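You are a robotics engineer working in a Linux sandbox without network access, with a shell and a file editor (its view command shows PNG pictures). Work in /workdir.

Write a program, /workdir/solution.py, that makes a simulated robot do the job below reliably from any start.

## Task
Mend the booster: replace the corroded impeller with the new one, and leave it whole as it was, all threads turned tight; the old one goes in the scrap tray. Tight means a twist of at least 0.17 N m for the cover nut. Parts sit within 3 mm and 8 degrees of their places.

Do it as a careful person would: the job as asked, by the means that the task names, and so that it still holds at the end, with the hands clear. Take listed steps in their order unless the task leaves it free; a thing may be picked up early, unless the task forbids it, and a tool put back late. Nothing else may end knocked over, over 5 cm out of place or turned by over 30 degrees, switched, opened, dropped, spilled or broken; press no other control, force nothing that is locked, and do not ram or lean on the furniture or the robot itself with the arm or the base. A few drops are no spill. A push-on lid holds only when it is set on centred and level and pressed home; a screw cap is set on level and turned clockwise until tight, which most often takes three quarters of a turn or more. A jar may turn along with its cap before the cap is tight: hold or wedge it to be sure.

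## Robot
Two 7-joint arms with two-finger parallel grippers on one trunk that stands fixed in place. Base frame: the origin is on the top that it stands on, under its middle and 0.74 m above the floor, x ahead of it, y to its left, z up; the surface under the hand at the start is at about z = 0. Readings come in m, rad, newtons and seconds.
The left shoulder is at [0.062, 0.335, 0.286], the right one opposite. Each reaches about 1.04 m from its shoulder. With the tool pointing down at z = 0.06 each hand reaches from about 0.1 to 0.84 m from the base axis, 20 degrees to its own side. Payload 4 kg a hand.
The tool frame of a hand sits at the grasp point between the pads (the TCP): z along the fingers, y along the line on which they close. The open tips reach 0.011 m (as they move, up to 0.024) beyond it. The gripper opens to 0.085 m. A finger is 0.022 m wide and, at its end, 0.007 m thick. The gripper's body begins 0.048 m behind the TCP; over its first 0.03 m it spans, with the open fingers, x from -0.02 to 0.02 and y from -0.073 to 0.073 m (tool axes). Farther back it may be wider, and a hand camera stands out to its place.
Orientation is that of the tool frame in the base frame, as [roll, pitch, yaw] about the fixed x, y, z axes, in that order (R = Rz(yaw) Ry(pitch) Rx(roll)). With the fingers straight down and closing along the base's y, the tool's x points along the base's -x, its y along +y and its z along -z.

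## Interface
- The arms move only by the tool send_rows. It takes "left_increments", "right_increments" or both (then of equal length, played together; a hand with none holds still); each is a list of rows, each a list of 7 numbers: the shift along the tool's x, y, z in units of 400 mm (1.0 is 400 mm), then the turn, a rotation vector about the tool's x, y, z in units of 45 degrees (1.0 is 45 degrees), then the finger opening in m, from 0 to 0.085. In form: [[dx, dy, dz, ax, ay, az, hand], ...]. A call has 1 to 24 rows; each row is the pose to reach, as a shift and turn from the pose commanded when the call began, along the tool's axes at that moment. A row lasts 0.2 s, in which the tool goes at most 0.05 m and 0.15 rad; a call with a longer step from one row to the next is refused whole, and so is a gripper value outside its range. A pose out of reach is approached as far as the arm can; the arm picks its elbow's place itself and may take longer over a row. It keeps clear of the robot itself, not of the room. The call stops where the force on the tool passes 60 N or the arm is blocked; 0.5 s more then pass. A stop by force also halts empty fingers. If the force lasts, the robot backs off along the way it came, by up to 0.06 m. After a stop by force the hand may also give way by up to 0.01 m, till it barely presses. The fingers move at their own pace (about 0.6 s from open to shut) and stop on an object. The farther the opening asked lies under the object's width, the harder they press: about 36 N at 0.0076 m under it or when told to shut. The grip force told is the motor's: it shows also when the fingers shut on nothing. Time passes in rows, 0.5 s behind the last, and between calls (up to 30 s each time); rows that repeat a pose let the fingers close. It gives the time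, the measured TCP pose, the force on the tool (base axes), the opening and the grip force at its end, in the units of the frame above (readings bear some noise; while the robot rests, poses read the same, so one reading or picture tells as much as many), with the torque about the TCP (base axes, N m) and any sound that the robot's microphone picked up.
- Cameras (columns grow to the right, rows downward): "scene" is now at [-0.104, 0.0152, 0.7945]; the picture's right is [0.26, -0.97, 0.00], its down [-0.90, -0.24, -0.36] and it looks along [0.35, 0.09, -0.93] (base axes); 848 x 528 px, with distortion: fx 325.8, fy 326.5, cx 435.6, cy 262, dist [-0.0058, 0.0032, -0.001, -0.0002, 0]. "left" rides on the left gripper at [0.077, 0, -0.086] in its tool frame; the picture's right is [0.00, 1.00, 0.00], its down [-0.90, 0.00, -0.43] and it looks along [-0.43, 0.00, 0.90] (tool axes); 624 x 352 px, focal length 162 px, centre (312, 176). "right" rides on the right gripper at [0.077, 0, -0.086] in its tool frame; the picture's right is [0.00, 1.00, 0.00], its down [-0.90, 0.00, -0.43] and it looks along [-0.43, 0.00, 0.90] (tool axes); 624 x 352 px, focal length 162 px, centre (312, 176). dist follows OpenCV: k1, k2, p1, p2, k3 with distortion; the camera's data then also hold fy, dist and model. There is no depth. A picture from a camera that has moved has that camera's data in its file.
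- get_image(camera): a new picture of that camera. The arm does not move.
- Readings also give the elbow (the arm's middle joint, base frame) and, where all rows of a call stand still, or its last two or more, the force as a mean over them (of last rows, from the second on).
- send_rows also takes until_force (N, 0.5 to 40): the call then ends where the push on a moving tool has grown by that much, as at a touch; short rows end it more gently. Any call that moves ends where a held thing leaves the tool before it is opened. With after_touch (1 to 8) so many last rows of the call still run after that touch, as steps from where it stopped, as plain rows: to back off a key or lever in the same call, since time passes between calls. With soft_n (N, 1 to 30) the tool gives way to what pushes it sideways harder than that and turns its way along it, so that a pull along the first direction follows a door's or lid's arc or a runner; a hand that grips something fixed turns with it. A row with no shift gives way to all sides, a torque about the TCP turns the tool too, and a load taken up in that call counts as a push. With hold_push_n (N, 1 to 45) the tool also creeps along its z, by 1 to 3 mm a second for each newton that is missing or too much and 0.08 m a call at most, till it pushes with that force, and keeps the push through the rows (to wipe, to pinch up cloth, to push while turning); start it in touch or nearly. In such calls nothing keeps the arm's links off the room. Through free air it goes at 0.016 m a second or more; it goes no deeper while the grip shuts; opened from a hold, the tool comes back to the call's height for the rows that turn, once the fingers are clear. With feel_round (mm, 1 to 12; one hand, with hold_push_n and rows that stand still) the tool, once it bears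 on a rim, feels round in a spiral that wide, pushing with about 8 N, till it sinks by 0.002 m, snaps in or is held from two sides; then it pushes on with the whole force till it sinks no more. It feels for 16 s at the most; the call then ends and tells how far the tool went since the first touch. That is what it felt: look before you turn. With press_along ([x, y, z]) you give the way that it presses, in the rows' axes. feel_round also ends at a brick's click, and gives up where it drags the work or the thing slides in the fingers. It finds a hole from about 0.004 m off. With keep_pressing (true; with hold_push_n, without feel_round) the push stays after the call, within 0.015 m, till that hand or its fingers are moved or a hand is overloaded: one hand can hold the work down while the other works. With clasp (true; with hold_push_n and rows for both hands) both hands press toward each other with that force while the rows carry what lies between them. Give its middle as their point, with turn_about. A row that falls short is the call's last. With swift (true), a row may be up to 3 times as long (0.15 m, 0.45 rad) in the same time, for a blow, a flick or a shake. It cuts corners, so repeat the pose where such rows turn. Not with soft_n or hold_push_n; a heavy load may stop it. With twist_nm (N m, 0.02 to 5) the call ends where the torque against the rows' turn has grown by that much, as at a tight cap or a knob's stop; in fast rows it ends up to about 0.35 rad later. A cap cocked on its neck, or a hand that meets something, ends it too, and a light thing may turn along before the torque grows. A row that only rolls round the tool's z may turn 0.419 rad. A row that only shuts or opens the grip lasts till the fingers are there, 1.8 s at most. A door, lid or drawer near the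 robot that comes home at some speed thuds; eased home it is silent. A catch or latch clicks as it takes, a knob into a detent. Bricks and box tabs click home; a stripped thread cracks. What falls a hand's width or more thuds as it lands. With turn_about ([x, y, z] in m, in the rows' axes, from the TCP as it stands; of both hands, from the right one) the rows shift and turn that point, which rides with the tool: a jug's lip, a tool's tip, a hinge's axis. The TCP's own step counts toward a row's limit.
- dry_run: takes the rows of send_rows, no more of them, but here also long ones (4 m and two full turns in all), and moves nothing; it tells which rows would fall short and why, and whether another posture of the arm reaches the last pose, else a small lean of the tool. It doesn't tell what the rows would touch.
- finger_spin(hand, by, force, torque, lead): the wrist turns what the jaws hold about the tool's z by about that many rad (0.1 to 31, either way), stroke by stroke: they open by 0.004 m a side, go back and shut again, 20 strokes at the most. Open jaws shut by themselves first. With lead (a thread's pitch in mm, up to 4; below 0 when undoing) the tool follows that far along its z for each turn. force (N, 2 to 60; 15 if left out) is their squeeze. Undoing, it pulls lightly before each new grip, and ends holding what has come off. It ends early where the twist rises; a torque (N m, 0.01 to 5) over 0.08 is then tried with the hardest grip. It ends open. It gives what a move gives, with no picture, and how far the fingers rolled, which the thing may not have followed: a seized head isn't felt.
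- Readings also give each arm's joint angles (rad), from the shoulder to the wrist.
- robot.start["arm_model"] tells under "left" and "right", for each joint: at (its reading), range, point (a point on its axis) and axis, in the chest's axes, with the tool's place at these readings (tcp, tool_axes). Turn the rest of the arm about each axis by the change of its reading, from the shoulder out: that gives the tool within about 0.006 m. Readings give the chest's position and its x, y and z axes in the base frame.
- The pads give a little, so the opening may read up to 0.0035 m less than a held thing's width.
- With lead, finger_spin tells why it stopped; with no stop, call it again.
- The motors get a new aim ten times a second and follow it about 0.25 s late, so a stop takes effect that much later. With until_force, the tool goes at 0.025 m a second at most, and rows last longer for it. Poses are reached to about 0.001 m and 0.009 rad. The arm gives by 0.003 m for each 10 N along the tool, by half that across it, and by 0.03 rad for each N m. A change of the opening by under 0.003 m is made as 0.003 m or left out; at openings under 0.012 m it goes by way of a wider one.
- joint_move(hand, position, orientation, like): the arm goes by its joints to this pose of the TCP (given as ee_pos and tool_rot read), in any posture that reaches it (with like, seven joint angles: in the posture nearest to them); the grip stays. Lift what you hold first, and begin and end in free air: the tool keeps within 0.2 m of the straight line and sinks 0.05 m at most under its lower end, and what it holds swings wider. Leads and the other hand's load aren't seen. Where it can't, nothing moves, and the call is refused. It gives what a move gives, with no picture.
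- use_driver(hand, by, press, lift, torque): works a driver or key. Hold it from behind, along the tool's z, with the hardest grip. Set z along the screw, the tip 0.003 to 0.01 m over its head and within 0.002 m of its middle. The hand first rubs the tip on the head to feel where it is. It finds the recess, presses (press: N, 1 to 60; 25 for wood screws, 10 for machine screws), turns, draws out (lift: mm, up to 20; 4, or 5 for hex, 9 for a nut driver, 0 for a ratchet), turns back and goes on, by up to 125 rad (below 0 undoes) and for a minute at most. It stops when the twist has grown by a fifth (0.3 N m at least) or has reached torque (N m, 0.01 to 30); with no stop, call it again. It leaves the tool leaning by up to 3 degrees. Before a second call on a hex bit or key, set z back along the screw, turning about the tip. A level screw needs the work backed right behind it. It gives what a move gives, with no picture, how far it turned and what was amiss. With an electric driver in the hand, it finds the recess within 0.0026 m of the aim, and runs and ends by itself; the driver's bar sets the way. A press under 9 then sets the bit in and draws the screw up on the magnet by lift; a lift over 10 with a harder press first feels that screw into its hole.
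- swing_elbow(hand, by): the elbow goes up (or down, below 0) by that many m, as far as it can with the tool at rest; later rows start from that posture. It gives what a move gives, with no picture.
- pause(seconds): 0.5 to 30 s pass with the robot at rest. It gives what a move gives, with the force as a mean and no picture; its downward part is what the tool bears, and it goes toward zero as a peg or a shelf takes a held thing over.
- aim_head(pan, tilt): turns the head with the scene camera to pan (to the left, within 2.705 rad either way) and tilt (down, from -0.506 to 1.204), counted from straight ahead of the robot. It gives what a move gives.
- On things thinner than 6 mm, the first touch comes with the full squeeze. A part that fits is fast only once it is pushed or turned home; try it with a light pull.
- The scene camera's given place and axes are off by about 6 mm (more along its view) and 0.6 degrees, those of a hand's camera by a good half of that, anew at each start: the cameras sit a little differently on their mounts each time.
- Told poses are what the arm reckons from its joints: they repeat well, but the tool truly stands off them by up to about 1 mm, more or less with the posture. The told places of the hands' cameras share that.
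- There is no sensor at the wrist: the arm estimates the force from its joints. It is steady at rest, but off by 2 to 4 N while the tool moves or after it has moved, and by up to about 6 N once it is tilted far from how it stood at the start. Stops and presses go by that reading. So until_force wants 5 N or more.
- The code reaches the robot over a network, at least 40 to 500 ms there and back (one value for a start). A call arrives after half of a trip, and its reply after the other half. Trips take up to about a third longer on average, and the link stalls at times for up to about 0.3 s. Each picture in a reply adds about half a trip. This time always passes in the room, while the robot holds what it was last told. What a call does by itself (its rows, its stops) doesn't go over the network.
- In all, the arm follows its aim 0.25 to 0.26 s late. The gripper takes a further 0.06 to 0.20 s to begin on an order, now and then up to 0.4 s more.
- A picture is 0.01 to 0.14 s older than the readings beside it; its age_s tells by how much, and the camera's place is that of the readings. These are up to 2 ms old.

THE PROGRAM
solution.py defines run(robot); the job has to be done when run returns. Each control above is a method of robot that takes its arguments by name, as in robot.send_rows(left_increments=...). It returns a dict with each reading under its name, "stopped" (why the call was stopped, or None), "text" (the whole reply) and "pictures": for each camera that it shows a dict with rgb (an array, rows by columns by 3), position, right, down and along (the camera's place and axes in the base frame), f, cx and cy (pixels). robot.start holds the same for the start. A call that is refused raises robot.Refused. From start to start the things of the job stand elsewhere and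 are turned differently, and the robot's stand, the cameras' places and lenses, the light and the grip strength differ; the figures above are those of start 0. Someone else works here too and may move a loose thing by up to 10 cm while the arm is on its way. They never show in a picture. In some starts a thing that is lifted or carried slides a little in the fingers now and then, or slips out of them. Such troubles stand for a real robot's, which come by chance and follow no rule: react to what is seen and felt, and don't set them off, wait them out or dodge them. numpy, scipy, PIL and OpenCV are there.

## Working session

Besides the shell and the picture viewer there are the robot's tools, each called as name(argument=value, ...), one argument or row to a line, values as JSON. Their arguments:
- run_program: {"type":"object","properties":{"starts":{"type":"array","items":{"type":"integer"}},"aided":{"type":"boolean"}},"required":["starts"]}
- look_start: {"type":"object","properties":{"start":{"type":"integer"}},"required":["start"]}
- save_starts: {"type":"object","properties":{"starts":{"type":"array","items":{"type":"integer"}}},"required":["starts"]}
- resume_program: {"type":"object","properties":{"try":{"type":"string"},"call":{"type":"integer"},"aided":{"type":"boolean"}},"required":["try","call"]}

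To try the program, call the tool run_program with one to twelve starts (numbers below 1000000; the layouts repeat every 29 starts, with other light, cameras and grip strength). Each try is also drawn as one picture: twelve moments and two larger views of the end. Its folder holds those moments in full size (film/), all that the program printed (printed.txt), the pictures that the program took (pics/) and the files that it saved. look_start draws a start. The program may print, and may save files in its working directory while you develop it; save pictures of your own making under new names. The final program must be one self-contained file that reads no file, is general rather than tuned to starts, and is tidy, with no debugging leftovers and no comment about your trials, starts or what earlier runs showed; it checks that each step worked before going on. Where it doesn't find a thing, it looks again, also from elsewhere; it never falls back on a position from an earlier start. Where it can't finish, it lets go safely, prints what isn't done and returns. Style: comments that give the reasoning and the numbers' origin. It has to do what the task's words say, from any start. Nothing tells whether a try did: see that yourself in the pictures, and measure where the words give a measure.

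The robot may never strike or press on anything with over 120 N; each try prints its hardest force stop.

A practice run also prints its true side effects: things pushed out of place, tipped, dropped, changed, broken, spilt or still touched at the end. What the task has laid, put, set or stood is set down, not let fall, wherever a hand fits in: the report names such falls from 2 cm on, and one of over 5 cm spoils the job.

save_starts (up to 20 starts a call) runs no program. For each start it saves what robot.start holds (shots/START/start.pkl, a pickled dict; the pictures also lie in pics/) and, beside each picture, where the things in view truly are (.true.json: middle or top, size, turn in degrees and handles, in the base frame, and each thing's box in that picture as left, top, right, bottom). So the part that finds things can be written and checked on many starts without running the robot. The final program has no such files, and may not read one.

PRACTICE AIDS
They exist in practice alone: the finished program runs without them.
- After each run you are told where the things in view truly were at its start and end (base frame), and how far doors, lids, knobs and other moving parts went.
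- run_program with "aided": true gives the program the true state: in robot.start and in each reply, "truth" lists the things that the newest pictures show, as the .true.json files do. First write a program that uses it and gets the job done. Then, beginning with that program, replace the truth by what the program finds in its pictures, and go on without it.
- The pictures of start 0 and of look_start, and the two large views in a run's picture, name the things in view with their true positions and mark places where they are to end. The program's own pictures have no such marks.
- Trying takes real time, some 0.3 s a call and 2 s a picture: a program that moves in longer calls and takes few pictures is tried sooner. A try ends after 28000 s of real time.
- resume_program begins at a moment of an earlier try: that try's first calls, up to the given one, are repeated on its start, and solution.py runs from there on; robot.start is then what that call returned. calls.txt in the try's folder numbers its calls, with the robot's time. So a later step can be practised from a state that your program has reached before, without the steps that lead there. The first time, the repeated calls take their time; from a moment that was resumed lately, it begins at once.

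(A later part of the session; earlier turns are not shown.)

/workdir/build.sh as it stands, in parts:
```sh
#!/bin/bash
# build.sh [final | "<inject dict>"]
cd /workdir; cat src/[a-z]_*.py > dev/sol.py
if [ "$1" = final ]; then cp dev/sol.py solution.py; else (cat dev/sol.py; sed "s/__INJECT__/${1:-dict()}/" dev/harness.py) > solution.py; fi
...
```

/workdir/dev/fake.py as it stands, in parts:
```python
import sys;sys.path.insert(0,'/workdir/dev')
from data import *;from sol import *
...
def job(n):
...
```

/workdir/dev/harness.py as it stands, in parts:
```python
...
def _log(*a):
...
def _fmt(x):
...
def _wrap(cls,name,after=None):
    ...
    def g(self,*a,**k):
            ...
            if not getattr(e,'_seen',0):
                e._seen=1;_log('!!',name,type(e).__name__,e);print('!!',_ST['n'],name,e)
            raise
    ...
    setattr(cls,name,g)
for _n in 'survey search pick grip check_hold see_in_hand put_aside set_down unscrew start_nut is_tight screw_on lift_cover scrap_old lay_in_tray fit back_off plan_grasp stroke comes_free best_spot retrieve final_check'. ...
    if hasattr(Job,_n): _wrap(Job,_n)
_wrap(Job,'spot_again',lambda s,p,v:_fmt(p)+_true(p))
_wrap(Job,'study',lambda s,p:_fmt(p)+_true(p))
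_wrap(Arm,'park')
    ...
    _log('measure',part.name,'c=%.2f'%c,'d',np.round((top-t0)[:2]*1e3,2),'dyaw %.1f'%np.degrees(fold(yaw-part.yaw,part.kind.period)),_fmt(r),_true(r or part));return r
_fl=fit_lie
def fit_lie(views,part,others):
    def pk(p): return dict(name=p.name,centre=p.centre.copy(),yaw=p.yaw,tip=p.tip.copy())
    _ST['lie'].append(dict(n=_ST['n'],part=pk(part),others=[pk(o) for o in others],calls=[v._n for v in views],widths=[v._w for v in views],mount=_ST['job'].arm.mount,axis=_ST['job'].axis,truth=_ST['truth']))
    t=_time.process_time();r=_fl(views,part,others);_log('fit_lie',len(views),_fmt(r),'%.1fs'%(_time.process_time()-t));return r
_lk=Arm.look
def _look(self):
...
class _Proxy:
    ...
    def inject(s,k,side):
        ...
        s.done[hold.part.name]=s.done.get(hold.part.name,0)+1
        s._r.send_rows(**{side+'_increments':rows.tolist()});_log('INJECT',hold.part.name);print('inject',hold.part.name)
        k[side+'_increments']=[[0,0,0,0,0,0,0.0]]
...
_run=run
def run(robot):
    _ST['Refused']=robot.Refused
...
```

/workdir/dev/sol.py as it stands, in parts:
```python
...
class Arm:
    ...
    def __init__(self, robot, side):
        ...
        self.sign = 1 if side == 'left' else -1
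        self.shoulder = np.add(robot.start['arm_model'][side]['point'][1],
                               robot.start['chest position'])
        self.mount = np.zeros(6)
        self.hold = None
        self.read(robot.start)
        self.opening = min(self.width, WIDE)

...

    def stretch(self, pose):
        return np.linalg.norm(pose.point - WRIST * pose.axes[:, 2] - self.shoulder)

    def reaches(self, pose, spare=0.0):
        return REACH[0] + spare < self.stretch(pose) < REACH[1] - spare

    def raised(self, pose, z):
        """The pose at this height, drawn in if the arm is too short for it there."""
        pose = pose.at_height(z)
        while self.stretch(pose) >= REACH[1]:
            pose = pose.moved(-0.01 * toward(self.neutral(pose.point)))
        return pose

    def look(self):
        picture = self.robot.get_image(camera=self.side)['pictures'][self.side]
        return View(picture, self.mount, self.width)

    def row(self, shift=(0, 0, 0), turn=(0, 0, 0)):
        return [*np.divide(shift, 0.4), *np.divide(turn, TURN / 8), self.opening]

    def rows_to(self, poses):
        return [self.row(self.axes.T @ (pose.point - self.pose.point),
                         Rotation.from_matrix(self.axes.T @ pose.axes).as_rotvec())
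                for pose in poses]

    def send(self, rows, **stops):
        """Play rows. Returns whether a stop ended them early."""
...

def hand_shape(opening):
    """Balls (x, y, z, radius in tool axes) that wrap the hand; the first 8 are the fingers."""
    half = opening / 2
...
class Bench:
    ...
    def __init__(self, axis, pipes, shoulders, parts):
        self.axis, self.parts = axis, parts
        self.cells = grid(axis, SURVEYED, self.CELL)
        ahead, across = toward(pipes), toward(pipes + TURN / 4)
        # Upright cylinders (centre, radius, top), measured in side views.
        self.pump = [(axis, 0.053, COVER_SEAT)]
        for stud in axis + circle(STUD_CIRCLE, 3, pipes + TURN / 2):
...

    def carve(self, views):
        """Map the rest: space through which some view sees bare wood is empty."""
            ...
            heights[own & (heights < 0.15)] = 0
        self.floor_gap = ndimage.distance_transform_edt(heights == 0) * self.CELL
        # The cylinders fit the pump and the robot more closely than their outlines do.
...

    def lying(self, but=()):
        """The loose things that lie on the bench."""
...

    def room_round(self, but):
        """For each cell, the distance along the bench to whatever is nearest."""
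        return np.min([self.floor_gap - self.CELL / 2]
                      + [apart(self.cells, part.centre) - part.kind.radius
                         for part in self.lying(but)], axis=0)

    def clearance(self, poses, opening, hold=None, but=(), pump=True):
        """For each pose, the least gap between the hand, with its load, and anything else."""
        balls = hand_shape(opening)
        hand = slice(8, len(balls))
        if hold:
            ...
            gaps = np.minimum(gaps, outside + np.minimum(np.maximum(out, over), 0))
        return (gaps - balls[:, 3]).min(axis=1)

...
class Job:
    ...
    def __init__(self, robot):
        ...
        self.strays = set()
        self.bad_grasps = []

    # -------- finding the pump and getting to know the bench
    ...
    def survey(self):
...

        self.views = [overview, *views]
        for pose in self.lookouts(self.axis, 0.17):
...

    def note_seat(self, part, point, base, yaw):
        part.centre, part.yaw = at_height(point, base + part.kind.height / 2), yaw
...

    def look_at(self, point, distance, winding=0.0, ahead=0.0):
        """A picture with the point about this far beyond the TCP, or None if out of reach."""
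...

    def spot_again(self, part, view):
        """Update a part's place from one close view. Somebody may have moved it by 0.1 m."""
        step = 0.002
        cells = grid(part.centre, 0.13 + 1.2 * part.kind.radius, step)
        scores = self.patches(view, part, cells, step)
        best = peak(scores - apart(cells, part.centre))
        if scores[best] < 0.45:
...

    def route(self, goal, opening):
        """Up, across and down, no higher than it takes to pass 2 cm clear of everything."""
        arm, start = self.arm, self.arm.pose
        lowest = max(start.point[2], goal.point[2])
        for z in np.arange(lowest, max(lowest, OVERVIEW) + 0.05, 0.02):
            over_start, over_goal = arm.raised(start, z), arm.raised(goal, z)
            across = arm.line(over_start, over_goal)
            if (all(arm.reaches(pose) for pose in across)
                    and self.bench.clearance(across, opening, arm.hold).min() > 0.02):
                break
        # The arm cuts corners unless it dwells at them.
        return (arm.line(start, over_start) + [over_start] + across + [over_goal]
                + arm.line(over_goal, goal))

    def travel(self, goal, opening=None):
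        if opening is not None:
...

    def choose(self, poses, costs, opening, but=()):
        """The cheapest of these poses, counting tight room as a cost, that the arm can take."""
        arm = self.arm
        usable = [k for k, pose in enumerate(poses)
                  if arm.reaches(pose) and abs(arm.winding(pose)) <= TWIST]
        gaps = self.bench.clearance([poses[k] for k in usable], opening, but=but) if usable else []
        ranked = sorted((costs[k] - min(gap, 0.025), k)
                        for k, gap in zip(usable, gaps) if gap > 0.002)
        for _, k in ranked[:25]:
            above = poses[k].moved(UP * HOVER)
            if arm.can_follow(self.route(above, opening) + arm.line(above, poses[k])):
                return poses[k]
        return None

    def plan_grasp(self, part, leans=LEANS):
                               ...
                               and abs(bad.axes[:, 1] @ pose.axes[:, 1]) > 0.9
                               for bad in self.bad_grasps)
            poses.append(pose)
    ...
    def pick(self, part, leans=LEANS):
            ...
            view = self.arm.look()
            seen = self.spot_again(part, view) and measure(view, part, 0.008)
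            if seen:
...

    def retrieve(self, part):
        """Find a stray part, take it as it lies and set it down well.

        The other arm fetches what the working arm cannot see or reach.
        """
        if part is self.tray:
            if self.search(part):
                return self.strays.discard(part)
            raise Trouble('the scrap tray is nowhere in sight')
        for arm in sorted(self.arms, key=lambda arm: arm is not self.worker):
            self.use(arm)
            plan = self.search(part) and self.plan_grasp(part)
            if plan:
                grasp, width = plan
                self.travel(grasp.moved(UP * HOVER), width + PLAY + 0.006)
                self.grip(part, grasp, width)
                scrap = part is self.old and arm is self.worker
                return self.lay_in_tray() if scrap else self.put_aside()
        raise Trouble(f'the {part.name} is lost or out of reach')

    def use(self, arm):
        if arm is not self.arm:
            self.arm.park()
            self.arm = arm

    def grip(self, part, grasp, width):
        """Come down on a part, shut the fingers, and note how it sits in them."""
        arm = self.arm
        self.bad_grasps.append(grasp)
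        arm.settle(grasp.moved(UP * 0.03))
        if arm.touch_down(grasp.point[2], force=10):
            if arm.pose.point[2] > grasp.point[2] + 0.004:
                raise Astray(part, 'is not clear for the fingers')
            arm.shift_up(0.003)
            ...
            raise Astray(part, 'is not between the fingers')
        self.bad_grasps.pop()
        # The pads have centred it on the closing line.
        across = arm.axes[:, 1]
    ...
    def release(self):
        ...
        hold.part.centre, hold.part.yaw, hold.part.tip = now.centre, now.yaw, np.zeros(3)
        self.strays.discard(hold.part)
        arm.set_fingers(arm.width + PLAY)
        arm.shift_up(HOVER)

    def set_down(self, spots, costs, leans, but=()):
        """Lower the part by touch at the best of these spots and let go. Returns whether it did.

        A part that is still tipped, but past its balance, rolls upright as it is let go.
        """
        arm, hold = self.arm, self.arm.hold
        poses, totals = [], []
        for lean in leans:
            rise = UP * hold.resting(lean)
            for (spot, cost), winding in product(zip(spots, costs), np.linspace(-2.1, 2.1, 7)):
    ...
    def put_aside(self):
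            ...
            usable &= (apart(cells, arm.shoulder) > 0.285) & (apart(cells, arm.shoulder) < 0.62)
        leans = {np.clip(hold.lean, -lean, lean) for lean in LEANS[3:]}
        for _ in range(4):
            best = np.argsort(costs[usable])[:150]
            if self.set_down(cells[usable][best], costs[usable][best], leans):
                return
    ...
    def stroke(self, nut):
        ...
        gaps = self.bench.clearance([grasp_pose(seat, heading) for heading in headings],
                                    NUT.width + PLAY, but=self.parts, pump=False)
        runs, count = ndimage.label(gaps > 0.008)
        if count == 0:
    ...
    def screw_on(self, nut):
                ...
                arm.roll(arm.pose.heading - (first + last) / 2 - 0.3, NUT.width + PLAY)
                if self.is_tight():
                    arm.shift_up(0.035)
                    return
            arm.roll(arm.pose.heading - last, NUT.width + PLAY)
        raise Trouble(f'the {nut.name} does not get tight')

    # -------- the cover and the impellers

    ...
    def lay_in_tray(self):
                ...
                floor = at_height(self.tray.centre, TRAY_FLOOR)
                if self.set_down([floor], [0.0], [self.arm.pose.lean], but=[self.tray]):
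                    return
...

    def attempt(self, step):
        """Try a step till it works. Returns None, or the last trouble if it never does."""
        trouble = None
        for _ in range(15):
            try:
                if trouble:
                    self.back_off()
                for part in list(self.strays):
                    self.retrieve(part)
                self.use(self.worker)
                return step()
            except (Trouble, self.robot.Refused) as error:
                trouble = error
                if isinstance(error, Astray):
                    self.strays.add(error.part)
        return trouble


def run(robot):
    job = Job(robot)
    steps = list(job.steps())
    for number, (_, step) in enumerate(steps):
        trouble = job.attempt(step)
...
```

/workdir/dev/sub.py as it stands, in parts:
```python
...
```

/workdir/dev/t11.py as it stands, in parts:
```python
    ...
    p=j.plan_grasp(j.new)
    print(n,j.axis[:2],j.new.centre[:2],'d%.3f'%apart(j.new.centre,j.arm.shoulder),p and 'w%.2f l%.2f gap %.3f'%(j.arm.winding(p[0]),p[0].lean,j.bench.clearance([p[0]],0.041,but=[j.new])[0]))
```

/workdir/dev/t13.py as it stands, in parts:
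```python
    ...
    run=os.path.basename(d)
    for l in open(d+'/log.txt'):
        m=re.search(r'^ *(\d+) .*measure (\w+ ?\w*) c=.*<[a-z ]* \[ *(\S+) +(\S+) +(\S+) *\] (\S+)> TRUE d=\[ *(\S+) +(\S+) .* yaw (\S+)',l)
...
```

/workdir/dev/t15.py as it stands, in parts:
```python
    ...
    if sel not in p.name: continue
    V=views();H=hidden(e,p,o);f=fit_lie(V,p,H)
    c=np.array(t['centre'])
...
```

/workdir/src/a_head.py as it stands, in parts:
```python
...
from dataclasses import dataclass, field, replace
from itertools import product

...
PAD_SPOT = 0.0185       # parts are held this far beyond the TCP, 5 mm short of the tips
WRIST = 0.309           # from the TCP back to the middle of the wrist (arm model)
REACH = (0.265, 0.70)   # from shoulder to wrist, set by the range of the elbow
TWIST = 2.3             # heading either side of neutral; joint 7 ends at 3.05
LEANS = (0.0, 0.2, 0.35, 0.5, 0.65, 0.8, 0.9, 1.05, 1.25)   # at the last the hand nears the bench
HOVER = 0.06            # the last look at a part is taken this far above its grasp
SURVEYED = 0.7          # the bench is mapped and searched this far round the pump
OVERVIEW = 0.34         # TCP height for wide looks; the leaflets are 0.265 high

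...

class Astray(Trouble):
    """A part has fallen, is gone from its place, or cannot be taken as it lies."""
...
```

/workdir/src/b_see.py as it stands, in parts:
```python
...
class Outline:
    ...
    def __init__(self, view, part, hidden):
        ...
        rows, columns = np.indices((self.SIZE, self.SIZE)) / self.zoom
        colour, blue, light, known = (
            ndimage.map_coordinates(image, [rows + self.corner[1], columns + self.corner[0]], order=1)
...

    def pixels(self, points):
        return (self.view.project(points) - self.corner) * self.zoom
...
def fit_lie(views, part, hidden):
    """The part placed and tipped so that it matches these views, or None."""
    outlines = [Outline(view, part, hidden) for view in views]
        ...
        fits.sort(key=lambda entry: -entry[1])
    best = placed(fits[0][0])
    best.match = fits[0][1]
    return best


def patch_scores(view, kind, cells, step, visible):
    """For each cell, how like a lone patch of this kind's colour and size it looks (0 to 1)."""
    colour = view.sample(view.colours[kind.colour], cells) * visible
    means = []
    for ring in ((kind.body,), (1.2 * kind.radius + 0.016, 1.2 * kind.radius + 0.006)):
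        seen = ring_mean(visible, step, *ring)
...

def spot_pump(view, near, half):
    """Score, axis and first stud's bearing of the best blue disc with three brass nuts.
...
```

View /workdir/v/a.png

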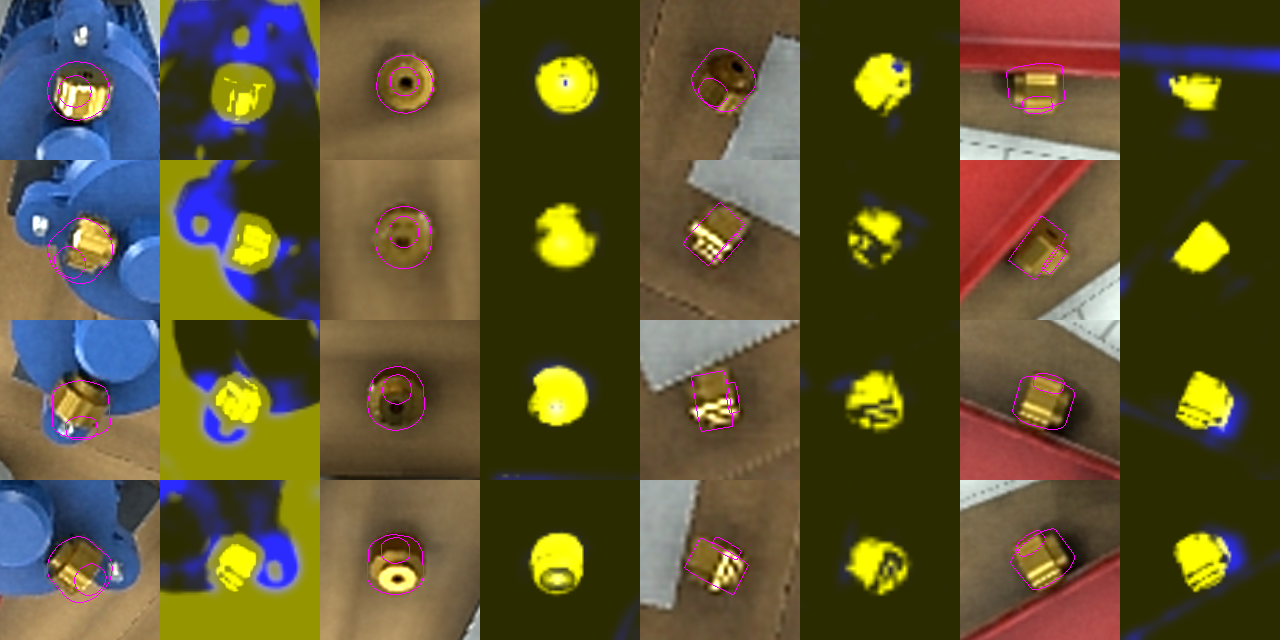

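```bash
cd /workdir && cat > /tmp/e.py <<'EOF'
import sys;sys.path.insert(0,'/workdir/dev')
from sub import sub
sub('a_head',[
("WRIST = 0.309           # from the TCP back to the middle of the wrist (arm model)\n",
 "WRIST = 0.309           # from the TCP back to the middle of the wrist (arm model)\nUPPER_ARM, FOREARM = 0.421, 0.314\n"),
("TWIST = 2.3             # heading either side of neutral; joint 7 ends at 3.05\n",
 "TWIST = 2.3             # heading either side of neutral; joint 7 ends at 3.05\n"),
])
sub('c_arm',[
(("    def stretch(self, pose):","    def raised("),
'''    def stretch(self, pose):
        return np.linalg.norm(pose.point - WRIST * pose.axes[:, 2] - self.shoulder)

    def reaches(self, pose, spare=0.0):
        """Whether the arm can take this pose with its elbow up.

        Where the wrist would have to bend backward, or a joint of it nears its end, the
        arm swings its elbow down toward the bench instead.
        """
        axes = pose.axes
        wrist = pose.point - WRIST * axes[:, 2]
        stretch, bearing = np.linalg.norm(wrist - self.shoulder), self.neutral(wrist)
        if not REACH[0] + spare < stretch < REACH[1] - spare:
            return False
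        slope = np.arcsin((wrist - self.shoulder)[2] / stretch) - np.arccos(
            (FOREARM ** 2 + stretch ** 2 - UPPER_ARM ** 2) / (2 * FOREARM * stretch))
        forearm = np.cos(slope) * toward(bearing) + np.sin(slope) * UP
        hinge = np.cross(axes[:, 2], forearm)
        swivel = np.arccos(hinge @ toward(bearing - TURN / 4) / (np.linalg.norm(hinge) + 1e-9))
        bend = np.arccos(axes[:, 2] @ forearm)
        winding = self.winding(pose)
        roll = winding + fold(np.arctan2(-hinge @ axes[:, 0], hinge @ axes[:, 1]) - winding)
        self.dbg = swivel, bend, roll
        return swivel < 1.35 and bend < 2.0 and abs(roll) < 2.75

'''),
])
EOF
python3 /tmp/e.py; ./build.sh; cd dev; cat > t17.py <<'EOF'
from fake import *
import re
j=job(2);a=j.arms[1];m=start(2)['arm_model']['right']
def fk(q):
    P=np.array(m['point'],float);A=np.array(m['axis'],float);t=np.array(m['tcp'],float);T=np.array(m['tool_axes'],float).T
    for i in range(7):
        Rm=Rotation.from_rotvec(A[i]/np.linalg.norm(A[i])*(q[i]-m['at'][i])).as_matrix()
        P[i+1:]=(P[i+1:]-P[i])@Rm.T+P[i];A[i+1:]=A[i+1:]@Rm.T;t=Rm@(t-P[i])+P[i];T=Rm@T
    return t+[0,0,0.2857],T
out=[]
for d in glob.glob('/workdir/runs/01[89]_*'):
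    for l in open(d+'/log.txt'):
        if ' go r ' not in l: continue
        q=eval(l[l.index(' Q ')+3:]);t,T=fk(q);el=float(re.search(r' el (\S+)',l).group(1))
        h=np.arctan2(T[0,1],-T[1,1]);w=a.neutral(t)+q[6];h=w+fold(h-w);p=Pose(t,h,np.arctan2(T[2,0],-T[2,2]))
        a.dbg=(9,9,9);ok=a.reaches(p);out.append((p.lean,a.winding(p),*a.dbg,q[4],q[5],q[6],el,ok,t[2],apart(t,a.shoulder)))
o=np.array(out);np.set_printoptions(precision=2,suppress=True,linewidth=200)
print(len(o),'lean wind | swivel bend roll | q5 q6 q7 el ok z r')
s=o[abs(o[:,0])>0.3];_,i=np.unique(np.round(s[:,:2]*2),axis=0,return_index=True);print(s[i][:28])
s=o[(o[:,9]==0)];_,i=np.unique(np.round(s[:,:2]*2),axis=0,return_index=True);print(len(s));print(s[i][:14])
EOF
python3 t17.py
```

```text
1456 dev/sol.py
2903 lean wind | swivel bend roll | q5 q6 q7 el ok z r
[[-0.8  -0.68  0.3   1.42 -0.25 -0.58  1.57  0.07  0.51  1.    0.07  0.34]
 [-0.79  0.    0.    1.73  0.    0.15  1.74 -0.11  0.47  1.    0.07  0.41]
 [-0.35 -2.    0.65  0.59 -1.18 -1.    0.84 -0.82  0.64  1.    0.1   0.4 ]
 [-0.54 -1.39  0.59  0.9  -0.55 -0.78  1.04 -0.34  0.6   1.    0.07  0.37]
 [-0.34 -0.44  0.13  1.01 -0.25  0.14  1.01 -0.52  0.62  1.    0.09  0.35]
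 [-0.35 -0.11  0.03  1.27 -0.07  0.19  1.29 -0.3   0.65  1.    0.17  0.35]
 [-0.5   0.33  0.1   1.02  0.1  -0.31  1.11  0.85  0.63  1.    0.14  0.16]
 [-0.54  0.99  0.35  1.58  0.67 -0.05  1.52  1.11  0.59  1.    0.23  0.44]
 [-0.57  1.38  0.52  1.38  0.94 -0.09  1.3   1.32  0.45  1.    0.08  0.59]
 [-0.36  1.92  0.5   0.8   1.28  0.81  0.98  0.99  0.67  1.    0.16  0.39]
 [ 0.35 -1.84  0.3   0.97 -2.54 -0.6   1.35 -0.74  0.46  1.    0.18  0.16]
 [ 0.35 -1.26  0.38  1.19 -1.72  0.39  1.18 -1.72  0.71  1.    0.29  0.33]
 [ 0.34 -0.78  0.33  0.98 -1.1   0.47  1.02 -1.2   0.67  1.    0.26  0.52]
 [ 0.49 -0.42  1.66  0.27 -2.21  0.31 -0.01 -0.89  0.64  0.    0.09  0.46]
 [ 0.35 -0.22  0.58  0.19 -0.85 -0.18  0.16 -0.08  0.68  1.    0.11  0.41]
 [ 0.35  0.7   0.75  0.41  1.59  0.02  0.32  0.86  0.66  1.    0.11  0.41]
 [ 0.34  1.25  0.57  0.67  1.97 -0.27  0.59  1.7   0.65  1.    0.11  0.4 ]
 [ 0.35  2.13  0.25  1.62  2.37 -0.06  1.59  2.16  0.68  1.    0.34  0.35]
 [ 0.35  2.31  0.18  1.35  2.68 -0.17  1.36  2.7   0.71  1.    0.26  0.18]
 [ 0.8  -0.4   2.15  0.52 -2.68  0.85 -0.38 -1.74  0.5   0.    0.09  0.6 ]
 [ 0.82  0.48  0.51  1.92  2.46 -0.38  1.27  1.28  0.57  1.    0.36  0.15]
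 [ 1.05  1.65  0.49  1.04  3.15  0.41  0.97  1.96  0.41  0.    0.09  0.15]]
35
[[ 0.2  -0.51  1.52  0.12 -2.13 -0.71  0.    0.13  0.64  0.    0.03  0.33]
 [ 0.19  2.27  0.35  0.37  2.77  1.25  1.19  0.97  0.41  0.    0.04  0.24]
 [ 0.49 -0.42  1.66  0.27 -2.21  0.31 -0.01 -0.89  0.64  0.    0.09  0.46]
 [ 0.73  0.7   1.82  0.67  2.89  0.07 -0.09  1.16  0.54  0.    0.07  0.45]
 [ 0.8  -0.4   2.15  0.52 -2.68  0.85 -0.38 -1.74  0.5   0.    0.09  0.6 ]
 [ 1.05  1.65  0.49  1.04  3.15  0.41  0.97  1.96  0.41  0.    0.09  0.15]]
```

```bash
cd /workdir/dev; cat > t18.py <<'EOF'
from fake import *
j=job(2);a=j.arms[1];j.bench.pump=[];j.bench.body=[];j.bench.parts=[]
W=np.linspace(-2.3,2.3,24)
print(' '*6,*['r=%.2f'%r+' '*18 for r in (0.22,0.3,0.4,0.5,0.6)])
for lean in (-1.05,-0.9,-0.8,-0.65,-0.5,-0.35,-0.2,0,0.2,0.35,0.5,0.65,0.8,0.9,1.05,1.25):
    row=[]
    for r in (0.22,0.3,0.4,0.5,0.6):
        p=Part('n',NUT,at_height(a.shoulder+r*toward(0),0.012));s=''
        for w in W:
            g=grasp_pose(p,w,lean);s+='#' if a.reaches(g) and j.bench.clearance([g],0.04)[0]>0.002 else '-' if a.reaches(g) else '.'
        row.append(s)
    print('%5.2f '%lean,*row)
EOF
python3 t18.py
```

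```text
       r=0.22                   r=0.30                   r=0.40                   r=0.50                   r=0.60                  
-1.05  .----------------------. .----------------------. ..--------....--------.. ..-----..........-----.. ..---..............---..
-0.90  ..####################.. ..####################.. ..####################.. ..######........######.. .####..............####.
-0.80  ..####################.. ..####################.. ..####################.. .########......########. .####..............####.
-0.65  ...##################... ..####################.. ..####################.. .######################. ######............######
-0.50  ....################.... ..####################.. .######################. ######################## #######..........#######
-0.35  .....##############..... ..####################.. ######################## ######################## #########......#########
-0.20  .......##########....... ######################## ######################## ######################## ########################
 0.00  ........................ ######################## ######################## ######################## ########################
 0.20  ........................ ########........######## ######################## ######################## ########################
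 0.35  ........................ .#####............#####. ########........######## ######################## ########################
 0.50  ........................ ........................ #######..........####### ########........######## .#########....#########.
 0.65  ........................ ........................ .#####............#####. #######..........####### ..######........######..
 0.80  ........................ ........................ .###................###. #######..........####### ...####..........####...
 0.90  ........................ ........................ ..#..................#.. .#####............#####. ...####..........####...
 1.05  ........................ ........................ ........................ .#####............#####. ....###..........###....
 1.25  ........................ ........................ ........................ ..---..............---.. ....--............--....
```

```bash
cd /workdir && cat > /tmp/e.py <<'EOF'
import sys;sys.path.insert(0,'/workdir/dev')
from sub import sub
sub('a_head',[
("from itertools import product","from itertools import pairwise, product"),
("class Astray(Trouble):",'class Lost(Trouble):\n    """Neither arm finds a part where it can take it."""\n\n\nclass Astray(Trouble):'),
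("OVERVIEW = 0.34 ","FLOORS = (0.0, 0.03, 0.06, 0.11, 0.15)  # what falls may land on other things, or on the pump\nOVERVIEW = 0.34 "),
("LEANS = (0.0, 0.2, 0.35, 0.5, 0.65, 0.8, 0.9, 1.05, 1.25)   # at the last the hand nears the bench","LEANS = (0.0, 0.2, 0.35, 0.5, 0.65, 0.8, 0.9, 1.05)     # any more and the hand meets the bench"),
])
sub('b_see',[
(("        colour, blue, light, known = (","    def pixels(self"),
'''        pixels = [rows + self.corner[1], columns + self.corner[0]]
        colour, blue, light, known = (
            ndimage.map_coordinates(image, pixels, order=1)
            for image in (view.colours[kind.colour], view.colours['blue'],
                          view.blue_light if kind is COVER else view.light, view.open))
        colour = ndimage.grey_closing(colour, int(0.005 * scale))   # over gleams and shadows
        if part.base > 0.1 and kind is not COVER:
            # On the pump brass mirrors the blue and loses its own colour, but it is never blue.
            colour = np.maximum(colour, 0.5 * (1 - blue))
        for solids, hollows in hidden:
            known[self.draw(solids) & ~self.draw(hollows)] = 0
        # Both are scaled so that a plain view of the whole part scores about 1 and 0.25.
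        self.weights = (colour - 0.4) * known / (0.6 * np.pi * (kind.body * scale) ** 2)
        pits = (ndimage.grey_closing(light, int(0.014 * scale)) - light) * colour
        self.holes = 0.35 * ndimage.gaussian_filter(ramp(pits, 0.2, 1.0), 0.002 * scale)

'''),
('"""The part placed and tipped so that it matches these views, or None."""','''"""The part placed and tipped so that it matches these views best, and how well it does.

    `hidden` lists what else has the part's colour, as solids and the hollows in them.
    """'''),
("""    best = placed(fits[0][0])
    best.match = fits[0][1]
    return best
""","""    return placed(fits[0][0]), fits[0][1]
"""),
])
sub('c_arm',[
("        self.dbg = swivel, bend, roll\n",""),
("abs(roll) < 2.75","abs(roll) < 2.9"),
("        self.hold = None\n        self.read(robot.start)","        self.hold = None\n        self.bad_grasps = []\n        self.read(robot.start)"),
("def hand_shape(opening):\n    \"\"\"Balls (x, y, z, radius in tool axes) that wrap the hand; the first 8 are the fingers.\"\"\"",
 "FINGERS = 8     # so many of the hand's balls, which come first, are its fingertips\n\n\ndef hand_shape(opening):\n    \"\"\"Balls (x, y, z, radius in tool axes) that wrap the hand.\"\"\""),
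("        self.cells = grid(axis, SURVEYED, self.CELL)\n",
 "        self.cells = grid(axis, SURVEYED, self.CELL)\n        self.empty = np.zeros((*self.cells.shape[:2], self.LAYERS), bool)\n        self.loose = np.zeros(self.cells.shape[:2], bool)\n"),
(("    def carve(self, views):","        self.floor_gap = "),
'''    def carve(self, views, loose=()):
        """Map the rest: space through which some view sees bare wood is empty.

        Loose parts in these views are left out of the map, as they are followed one by one.
        """
        voxels = self.cells[:, :, None] + (np.arange(self.LAYERS)[:, None] + 0.5) * self.CELL * UP
        for view in views:
            self.empty |= view.sample(view.bare_bench(self.axis), voxels) > 0.9
        for part in loose:
            self.loose |= apart(self.cells, part.centre) < part.kind.radius + 0.02
        # Things stand on the bench, so a column ends at its first empty voxel.
        heights = ndimage.grey_closing(np.cumprod(~self.empty, axis=2).sum(axis=2), 3) * self.CELL
        heights[self.loose & (heights < 0.15)] = 0
'''),
(("    def lying(self","    def clearance("),
'''    def room_round(self, but):
        """For each cell, the distance along the bench to whatever is nearest."""
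        return np.min([self.floor_gap - self.CELL / 2]
                      + [apart(self.cells, part.centre) - part.kind.radius
                         for part in self.known(but)], axis=0)

'''),
('"""For each pose, the least gap between the hand, with its load, and anything else."""','"""For each pose, the gaps from the balls of the hand and its load to anything else."""'),
("hand = slice(8, len(balls))","hand = slice(FINGERS, len(balls))"),
("        return (gaps - balls[:, 3]).min(axis=1)","        return gaps - balls[:, 3]"),
])
sub('d_job',[
("        self.bad_grasps = []\n","        self.bad_spots = []\n"),
(("        self.views = [overview, *views]","    def note_seat"),
'''        views.append(overview)
        for pose in self.lookouts(self.axis, 0.17):
            arm.follow(arm.line(arm.pose, pose))
            views.append(arm.look())
        self.bench.carve(views)
        for part in (self.tray, self.new):
            cells = self.search_cells(part, FLOORS[:1])
            part.centre = best_spot(cells, [self.patches(view, part, cells) for view in views])
            if part.centre is None and not self.search(part):
                raise Trouble(f'the {part.name} is nowhere in sight')
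            self.bench.carve([], [part])

'''),
(("    def look_at(","    def spot_again("),
'''    def look_at(self, point, distance, winding=0.0, ahead=0.0, lean=0.0):
        """A picture with the point about this far beyond the TCP, or None if out of reach."""
        poses, costs = [], []
        for more, tip, turn in product((0, 0.07, 0.15), (0, 0.25, -0.25, 0.5), (0, 0.5, -0.5)):
            pose = Pose(point, self.arm.neutral(point) + winding + turn, lean + tip)
            poses.append(pose.moved(-pose.axes @ (ahead, 0, distance + more)))
            costs.append(0.15 * more + 0.05 * abs(tip) + 0.01 * abs(turn))
        pose = self.choose(poses, costs, self.arm.opening)
        if pose is None:
            return None
        self.travel(pose)
        return self.arm.look()

    # -------- finding loose parts

    def alike(self, part):
        others = self.bench.known([part])
        return [other for other in others if other.kind.colour == part.kind.colour]

    def behind_pump(self, view, points):
        low = points[..., 2] < COVER_SEAT - 0.04
        return low & view.in_line(points, self.axis, 0.068, (0.03, 0.08, 0.13, 0.176))

    def search_cells(self, part, floors):
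        return np.array([grid(at_height(self.axis, floor + part.kind.height / 2), SURVEYED, 0.004)
                         for floor in floors])

    def patches(self, view, part, cells):
        """Where in these level grids a view may show the part, other known things left out."""
        visible = view.sample(view.open, cells) * ~self.behind_pump(view, cells)
        for other in self.alike(part):
            ends = other.centre[2] + np.array([-0.5, 0.5]) * other.kind.height
            visible[view.in_line(cells, other.centre, other.kind.radius + 0.002, ends)] = 0
        return np.array([patch_scores(view, part.kind, *level) for level in zip(cells, visible)])

    def search(self, part):
        """Look for a part from above, round where it was last, then ever farther out.

        Returns whether it was found. The part itself matches by 0.6 to 1.3 in a plain view,
        its picture on a leaflet by 0.45 at most; a poor match counts if there is no better.
        """
        last = self.axis if part.centre is None else part.centre
        cells = self.search_cells(part, FLOORS[:1] if part is self.tray else FLOORS)
        scores, misses, best, found = [], [], 0.3, None
        self.arm.set_fingers(WIDE)
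        for pose in (self.lookouts(last, 0) + self.lookouts(last, 0.1)
                     + self.lookouts(self.axis, 0.2) + self.lookouts(self.axis, 0.4)):
            if best > 0.55 or not self.arm.can_follow(self.route(pose, WIDE)):
                continue
            self.travel(pose)
            view = self.arm.look()
            self.bench.carve([view])
            scores.append(self.patches(view, part, cells))
            spot = best_spot(cells, scores, misses) if len(scores) > 2 else None
            if spot is not None:
                guess = Part(part.name, part.kind, spot)
                guess, match = (guess, 1.0) if part is self.tray else self.study(part, guess)
                if match > best:
                    best, found = match, guess
                misses.append(spot)
        if found:
            part.centre, part.yaw, part.tip = found.centre, found.yaw, found.tip
        return bool(found)

    def study(self, part, guess):
        """See a spot aslant from all round, to tell just how the part lies, if it is there."""
        views = [self.look_at(guess.centre, 0.1, winding, ahead=-0.02, lean=-0.25)
                 for winding in np.linspace(2.1, -2.1, 4)]
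        views = [view for view in views if view and not self.behind_pump(view, guess.centre)]
        hidden = [(other.rims(), []) for other in self.alike(part)]
        if part is self.cover:
            # The open pump is as blue as the cover, but for its chamber.
            solids = [cylinder(at_height(centre, 0) + circle(radius), 0, top)
                      for centre, radius, top in self.bench.pump]
            hidden.append((solids, [at_height(self.axis, COVER_SEAT) + circle(0.036)]))
        return fit_lie(views, guess, hidden) if len(views) > 1 else (guess, 0.0)

'''),
("""        step = 0.002
        cells = grid(part.centre, 0.13 + 1.2 * part.kind.radius, step)
        scores = self.patches(view, part, cells, step)
""","""        cells = grid(part.centre, 0.13 + 1.2 * part.kind.radius, 0.002)[None]
        scores = self.patches(view, part, cells)
"""),
(("    def route(","    def travel("),
'''    def route(self, goal, opening):
        """Up, across with the tool upright, and down, no higher than it takes to keep 2 cm off."""
        arm, start = self.arm, self.arm.pose
        lowest = max(start.point[2], goal.point[2])
        for z in np.arange(lowest, max(lowest, OVERVIEW) + 0.05, 0.02):
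            # Upright ends give the same corner twice; the arm cuts corners unless it dwells.
            corners = [arm.raised(pose, z)
                       for pose in (start, replace(start, lean=0.0), replace(goal, lean=0.0), goal)]
            across = [pose for ends in pairwise(corners) for pose in arm.line(*ends)]
            if (self.bench.clearance(across, opening, arm.hold).min() > 0.02
                    and all(arm.reaches(pose) for pose in across[1:])):
                break
        return arm.line(start, corners[0]) + across + arm.line(corners[-1], goal)

'''),
(("    def choose(","        for _, k in ranked"),
'''    def choose(self, poses, costs, opening, but=()):
        """The cheapest of these poses, counting tight room as a cost, that the arm can take.

        The map errs on the safe side and the fingers come down by touch, so at a high
        cost they alone may try where it shows no room.
        """
        arm = self.arm
        usable = [k for k, pose in enumerate(poses)
                  if abs(arm.winding(pose)) <= TWIST and arm.reaches(pose)]
        gaps = self.bench.clearance([poses[k] for k in usable], opening, but=but) if usable else []
        ranked = sorted((costs[k] - min(gap.min(), 0.025) + 0.05 * (gap.min() < 0.002), k)
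                        for k, gap in zip(usable, gaps) if gap[FINGERS:].min() > 0.002)
'''),
("for bad in self.bad_grasps)","for bad in arm.bad_grasps)"),
("measure(view, part, 0.008)","measure(view, part, 0.005)"),
(("    def retrieve(","    def use("),
'''    def retrieve(self, part):
        """Find a stray part and move it till it stands upright where the working arm can take it.

        One new grip turns it by up to 1.9 rad, so one that lies upside down may need two. The
        other arm fetches what the working arm cannot see, reach, or grip in three tries.
        """
        for _ in range(6):
            for arm in sorted(self.arms, key=lambda a: (len(a.bad_grasps) // 3, a != self.worker)):
                self.use(arm)
                plan = self.search(part) and (part is self.tray or self.plan_grasp(part))
                if plan:
                    break
            else:
                raise Lost(f'the {part.name} is lost or out of reach')
            if part is self.tray or arm is self.worker and self.stands_well(part):
                self.bad_spots.append(part.centre)
                part.centre, part.tip = at_height(part.centre, part.kind.height / 2), np.zeros(3)
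                return self.strays.remove(part)
            grasp, width = plan
            self.travel(grasp.moved(UP * HOVER), width + PLAY + 0.006)
            self.grip(part, grasp, width)
            if part is self.old and arm is self.worker and self.tray not in self.strays:
                self.lay_in_tray()
                return self.strays.remove(part)
            self.put_aside()
        raise Trouble(f'the {part.name} will not stand upright')

    def stands_well(self, part):
        """Upright on the bench, and not at a spot that has been given its chance already."""
        return (part.axis[2] > 0.98 and part.base < 0.003 and not self.in_tray(part)
                and all(apart(part.centre, spot) > 0.01 for spot in self.bad_spots))

'''),
("""        self.bad_grasps.append(grasp)
        arm.settle(grasp.moved(UP * 0.03))
""","""        arm.bad_grasps.append(grasp)
        arm.settle(grasp.at_height(arm.pose.point[2]))
"""),
("        self.bad_grasps.pop()\n","        for each in self.arms:\n            each.bad_grasps.clear()\n"),
("        self.strays.discard(hold.part)\n",""),
("    def set_down(self, spots, costs, leans, but=()):","    def set_down(self, spots, costs, but=()):"),
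("        A part that is still tipped, but past its balance, rolls upright as it is let go.\n",
 "        The hand leans to bring the part as near upright as it can. One that is still\n        tipped, but past its balance, rolls upright as it is let go.\n"),
("        for lean in leans:\n            rise","        for lean in {np.clip(hold.lean, -lean, lean) for lean in LEANS}:\n            rise"),
("        leans = {np.clip(hold.lean, -lean, lean) for lean in LEANS[3:]}\n","        for spot in self.bad_spots:\n            costs += 0.02 * (apart(cells, spot) < 0.03)\n"),
("            best = np.argsort(costs[usable])[:150]\n            if self.set_down(cells[usable][best], costs[usable][best], leans):",
 "            best = np.argsort(costs[usable])[:150]\n            if self.set_down(cells[usable][best], costs[usable][best]):"),
("self.set_down([floor], [0.0], [self.arm.pose.lean], but=[self.tray])","self.set_down([floor], [0.0], but=[self.tray])"),
("but=self.parts, pump=False)\n","but=self.parts, pump=False).min(axis=1)\n"),
("""                if self.is_tight():
                    arm.shift_up(0.035)
                    return
""","""                if self.is_tight():
                    arm.shift_up(0.035)
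                    if turns > THREAD_TURNS - 1.5:
                        return
                    self.unscrew(nut)
                    raise Astray(nut, 'jammed before it was down')
"""),
(("    def attempt(","def run("),
'''    def attempt(self, step):
        """Try a step till it works. Returns None, or the last trouble if it never does."""
        troubles = []
        while len(troubles) < 20 and sum(isinstance(each, Lost) for each in troubles) < 2:
            try:
                if troubles:
                    self.back_off()
                for part in reversed(self.parts):
                    if part in self.strays:
                        self.retrieve(part)
                self.use(self.worker)
                return step()
            except (Trouble, self.robot.Refused) as trouble:
                troubles.append(trouble)
                if isinstance(trouble, Astray):
                    self.strays.add(trouble.part)
                if self.arm and self.arm.hold:
                    self.strays.add(self.arm.hold.part)
        return troubles[-1]


'''),
])
sub('b_see',[
("def patch_scores(view, kind, cells, step, visible):","def patch_scores(view, kind, cells, visible):"),
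("    colour = view.sample(view.colours[kind.colour], cells) * visible\n    means = []\n","    colour = view.sample(view.colours[kind.colour], cells) * visible\n    step, means = apart(cells[0, 0], cells[0, 1]), []\n"),
("def spot_pump(view, near, half):",'''def best_spot(cells, scores, misses=()):
    """The cell on which two views agree best, or None. Things at other heights shift."""
    agreed = np.sort(scores, axis=0)[-2:]
    # Of equal spots, the one that more views show is the likelier.
    agreed = agreed[0] * (0.8 + 0.2 * np.mean(scores, axis=0))
    for miss in misses:
        agreed[(apart(cells, miss) < 0.025) & (abs(cells[..., 2] - miss[2]) < 0.045)] = 0
    return cells[peak(agreed)] if agreed.max() > 0.3 else None


def spot_pump(view, near, half):'''),
])
EOF
python3 /tmp/e.py; python3 - <<'EOF'
p='/workdir/dev/harness.py';s=open(p).read()
s=s.replace("_wrap(Job,'study',lambda s,p:_fmt(p)+_true(p))","_wrap(Job,'study')").replace(" comes_free best_spot "," comes_free ")
a=s.index("_fl=fit_lie");b=s.index("_lk=Arm.look")
s=s[:a]+'''_fl=fit_lie
def fit_lie(views,part,hidden):
    def pk(p): return dict(name=p.name,centre=p.centre.copy(),yaw=p.yaw,tip=p.tip.copy())
    _ST['lie'].append(dict(n=_ST['n'],part=pk(part),others=[],hidden=hidden,calls=[v._n for v in views],widths=[v._w for v in views],mount=_ST['job'].arm.mount,axis=_ST['job'].axis,truth=_ST['truth']))
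    t=_time.process_time();r=_fl(views,part,hidden);_log('fit_lie',len(views),_fmt(r),'base %.4f'%r[0].base,_true(r[0]),'%.1fs'%(_time.process_time()-t));return r
'''+s[b:]
s=s.replace("e._seen=1;_log('!!',name,type(e).__name__,e);print('!!',_ST['n'],name,e)","e._seen=1;_log('!!',name,type(e).__name__,e);print(_ST['n'],str(e)[4:],end='; ')").replace("print('inject',hold.part.name)","print('INJ',end=' ')")
open(p,'w').write(s)
EOF
sed -i 's/f=fit_lie(V,p,H)/f,mt=fit_lie(V,p,H)/; s/f.match/mt/; s/H=hidden(e,p,o)/H=e.get("hidden") or hidden(e,p,o)/' dev/t15.py
./build.sh; python3 dev/lint.py | grep -v "^unused [a-z_]* in"; cd dev; sed -i "s/but=\[j.new\])\[0\]/but=[j.new]).min()/" t11.py; python3 t11.py | grep -v index; python3 t15.py nut 019_start11 018_start15 019_start3 019_start10
```

```text
1499 dev/sol.py
attrs not defined: ['Refused', 'T', 'add', 'aim_head', 'any', 'append', 'apply', 'as_euler', 'as_matrix', 'as_rotvec', 'astype', 'clear', 'dry_run', 'fun', 'get', 'get_image', 'join', 'joint_move', 'max', 'mean', 'min', 'ravel', 'remove', 'reshape', 'send_rows', 'shape', 'sort', 'start', 'sum', 'tolist', 'values', 'x']
0 [ 0.2  -0.08] [ 0.057 -0.104] d0.225 w1.50 l-0.50 gap 0.005
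1 [ 0.25 -0.08] [ 0.167 -0.202] d0.164 w-0.86 l-0.50 gap 0.012
2 [ 0.25 -0.03] [ 0.309 -0.196] d0.284 w0.01 l0.00 gap 0.047
3 [ 0.25 -0.03] [ 0.269 -0.274] d0.220 w-0.02 l-0.20 gap 0.052
4 [ 0.25 -0.03] [ 0.245 -0.198] d0.228 w-0.12 l-0.20 gap 0.030
7 [ 0.25 -0.03] [ 0.298 -0.208] d0.267 w0.03 l0.00 gap 0.053
10 [ 0.25 -0.03] [ 0.432 -0.153] d0.417 w0.08 l0.00 gap 0.053
11 [ 0.25 -0.03] [ 0.391 -0.173] d0.368 w0.07 l0.00 gap 0.053
12 [ 0.25 -0.03] [ 0.122 -0.147] d0.198 w0.31 l-0.20 gap 0.019
16 [ 0.25 -0.08] [ 0.136 -0.012] d0.330 w0.74 l0.00 gap 0.006
17 [ 0.25 -0.03] [ 0.09 -0.13] d0.206 w-0.13 l-0.20 gap 0.019
18 [ 0.25 -0.03] [ 0.209 -0.158] d0.230 w-1.36 l-0.50 gap 0.030
19 [ 0.25 -0.08] [ 0.123 -0.068] d0.269 w1.26 l0.00 gap 0.004
20 [ 0.25 -0.03] [ 0.127 -0.006] d0.336 w0.98 l0.00 gap 0.006
21 [0.25 0.57] [0.214 0.366] d0.162 w0.05 l-0.35 gap 0.051
22 [ 0.25 -0.03] [ 0.261 -0.188] d0.247 w-0.37 l-0.20 gap 0.030
23 [ 0.25 -0.03] [ 0.411 -0.147] d0.396 w0.03 l0.00 gap 0.049
24 [ 0.25 -0.03] [ 0.354 -0.148] d0.351 w0.49 l0.00 gap 0.027
25 [ 0.25 -0.03] [ 0.043 -0.1  ] d0.236 w-0.85 l-0.20 gap 0.004
26 [ 0.25 -0.03] [ 0.256 -0.169] d0.258 w-1.21 l-0.20 gap 0.031
start11 97 m0.56 d [ 0.  -0.   1.8] base 160.1 tilt 93 az 175 TRUE 90 83.0
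start15 270 m1.31 d [ 0.  -0.6  1.2] base 0.0 tilt 174 az 23 TRUE 180 123.0
start15 328 m1.16 d [-0.3 -1.2  0.2] base 0.0 tilt 1 az 125 TRUE 180 -137.0
start15 363 m1.31 d [-0.1 -1.1  0.3] base 0.0 tilt 2 az 79 TRUE 0 -136.0
start3 185 m0.65 d [-3.4 -0.8 -3.6] base 0.0 tilt 3 az 173 TRUE 90 -12.0
start3 501 m0.85 d [ 0.1  0.3 -0.6] base 0.0 tilt 92 az 5 TRUE 90 96.0
start10 93 m1.10 d [-0.3  0.2  0.3] base 0.0 tilt 3 az 132 TRUE 0 -55.0
start10 169 m1.01 d [ 1.1  0.5 -2.1] base 0.0 tilt 9 az 153 TRUE 90 -41.0
start10 204 m1.00 d [ 0.4 -0.2 -1.6] base 0.0 tilt 16 az 109 TRUE 90 -25.0
start10 330 m0.63 d [-0.1 -0.4  0.2] base 0.0 tilt 97 az 88 TRUE 90 -180.0
start10 355 m0.46 d [ 0.3  0.6 -2.1] base 0.0 tilt 24 az -140 TRUE 90 -180.0
start10 426 m0.14 d [1.4 1.7 1.5] base 0.0 tilt 18 az -57 TRUE 0 -45.0
start10 461 m0.18 d [ 16.2 -72.5   1.2] base 0.0 tilt 13 az 7 TRUE 180 -108.0
start10 534 m0.13 d [1.3 1.5 1.6] base 0.0 tilt 19 az -56 TRUE 0 -45.0
```

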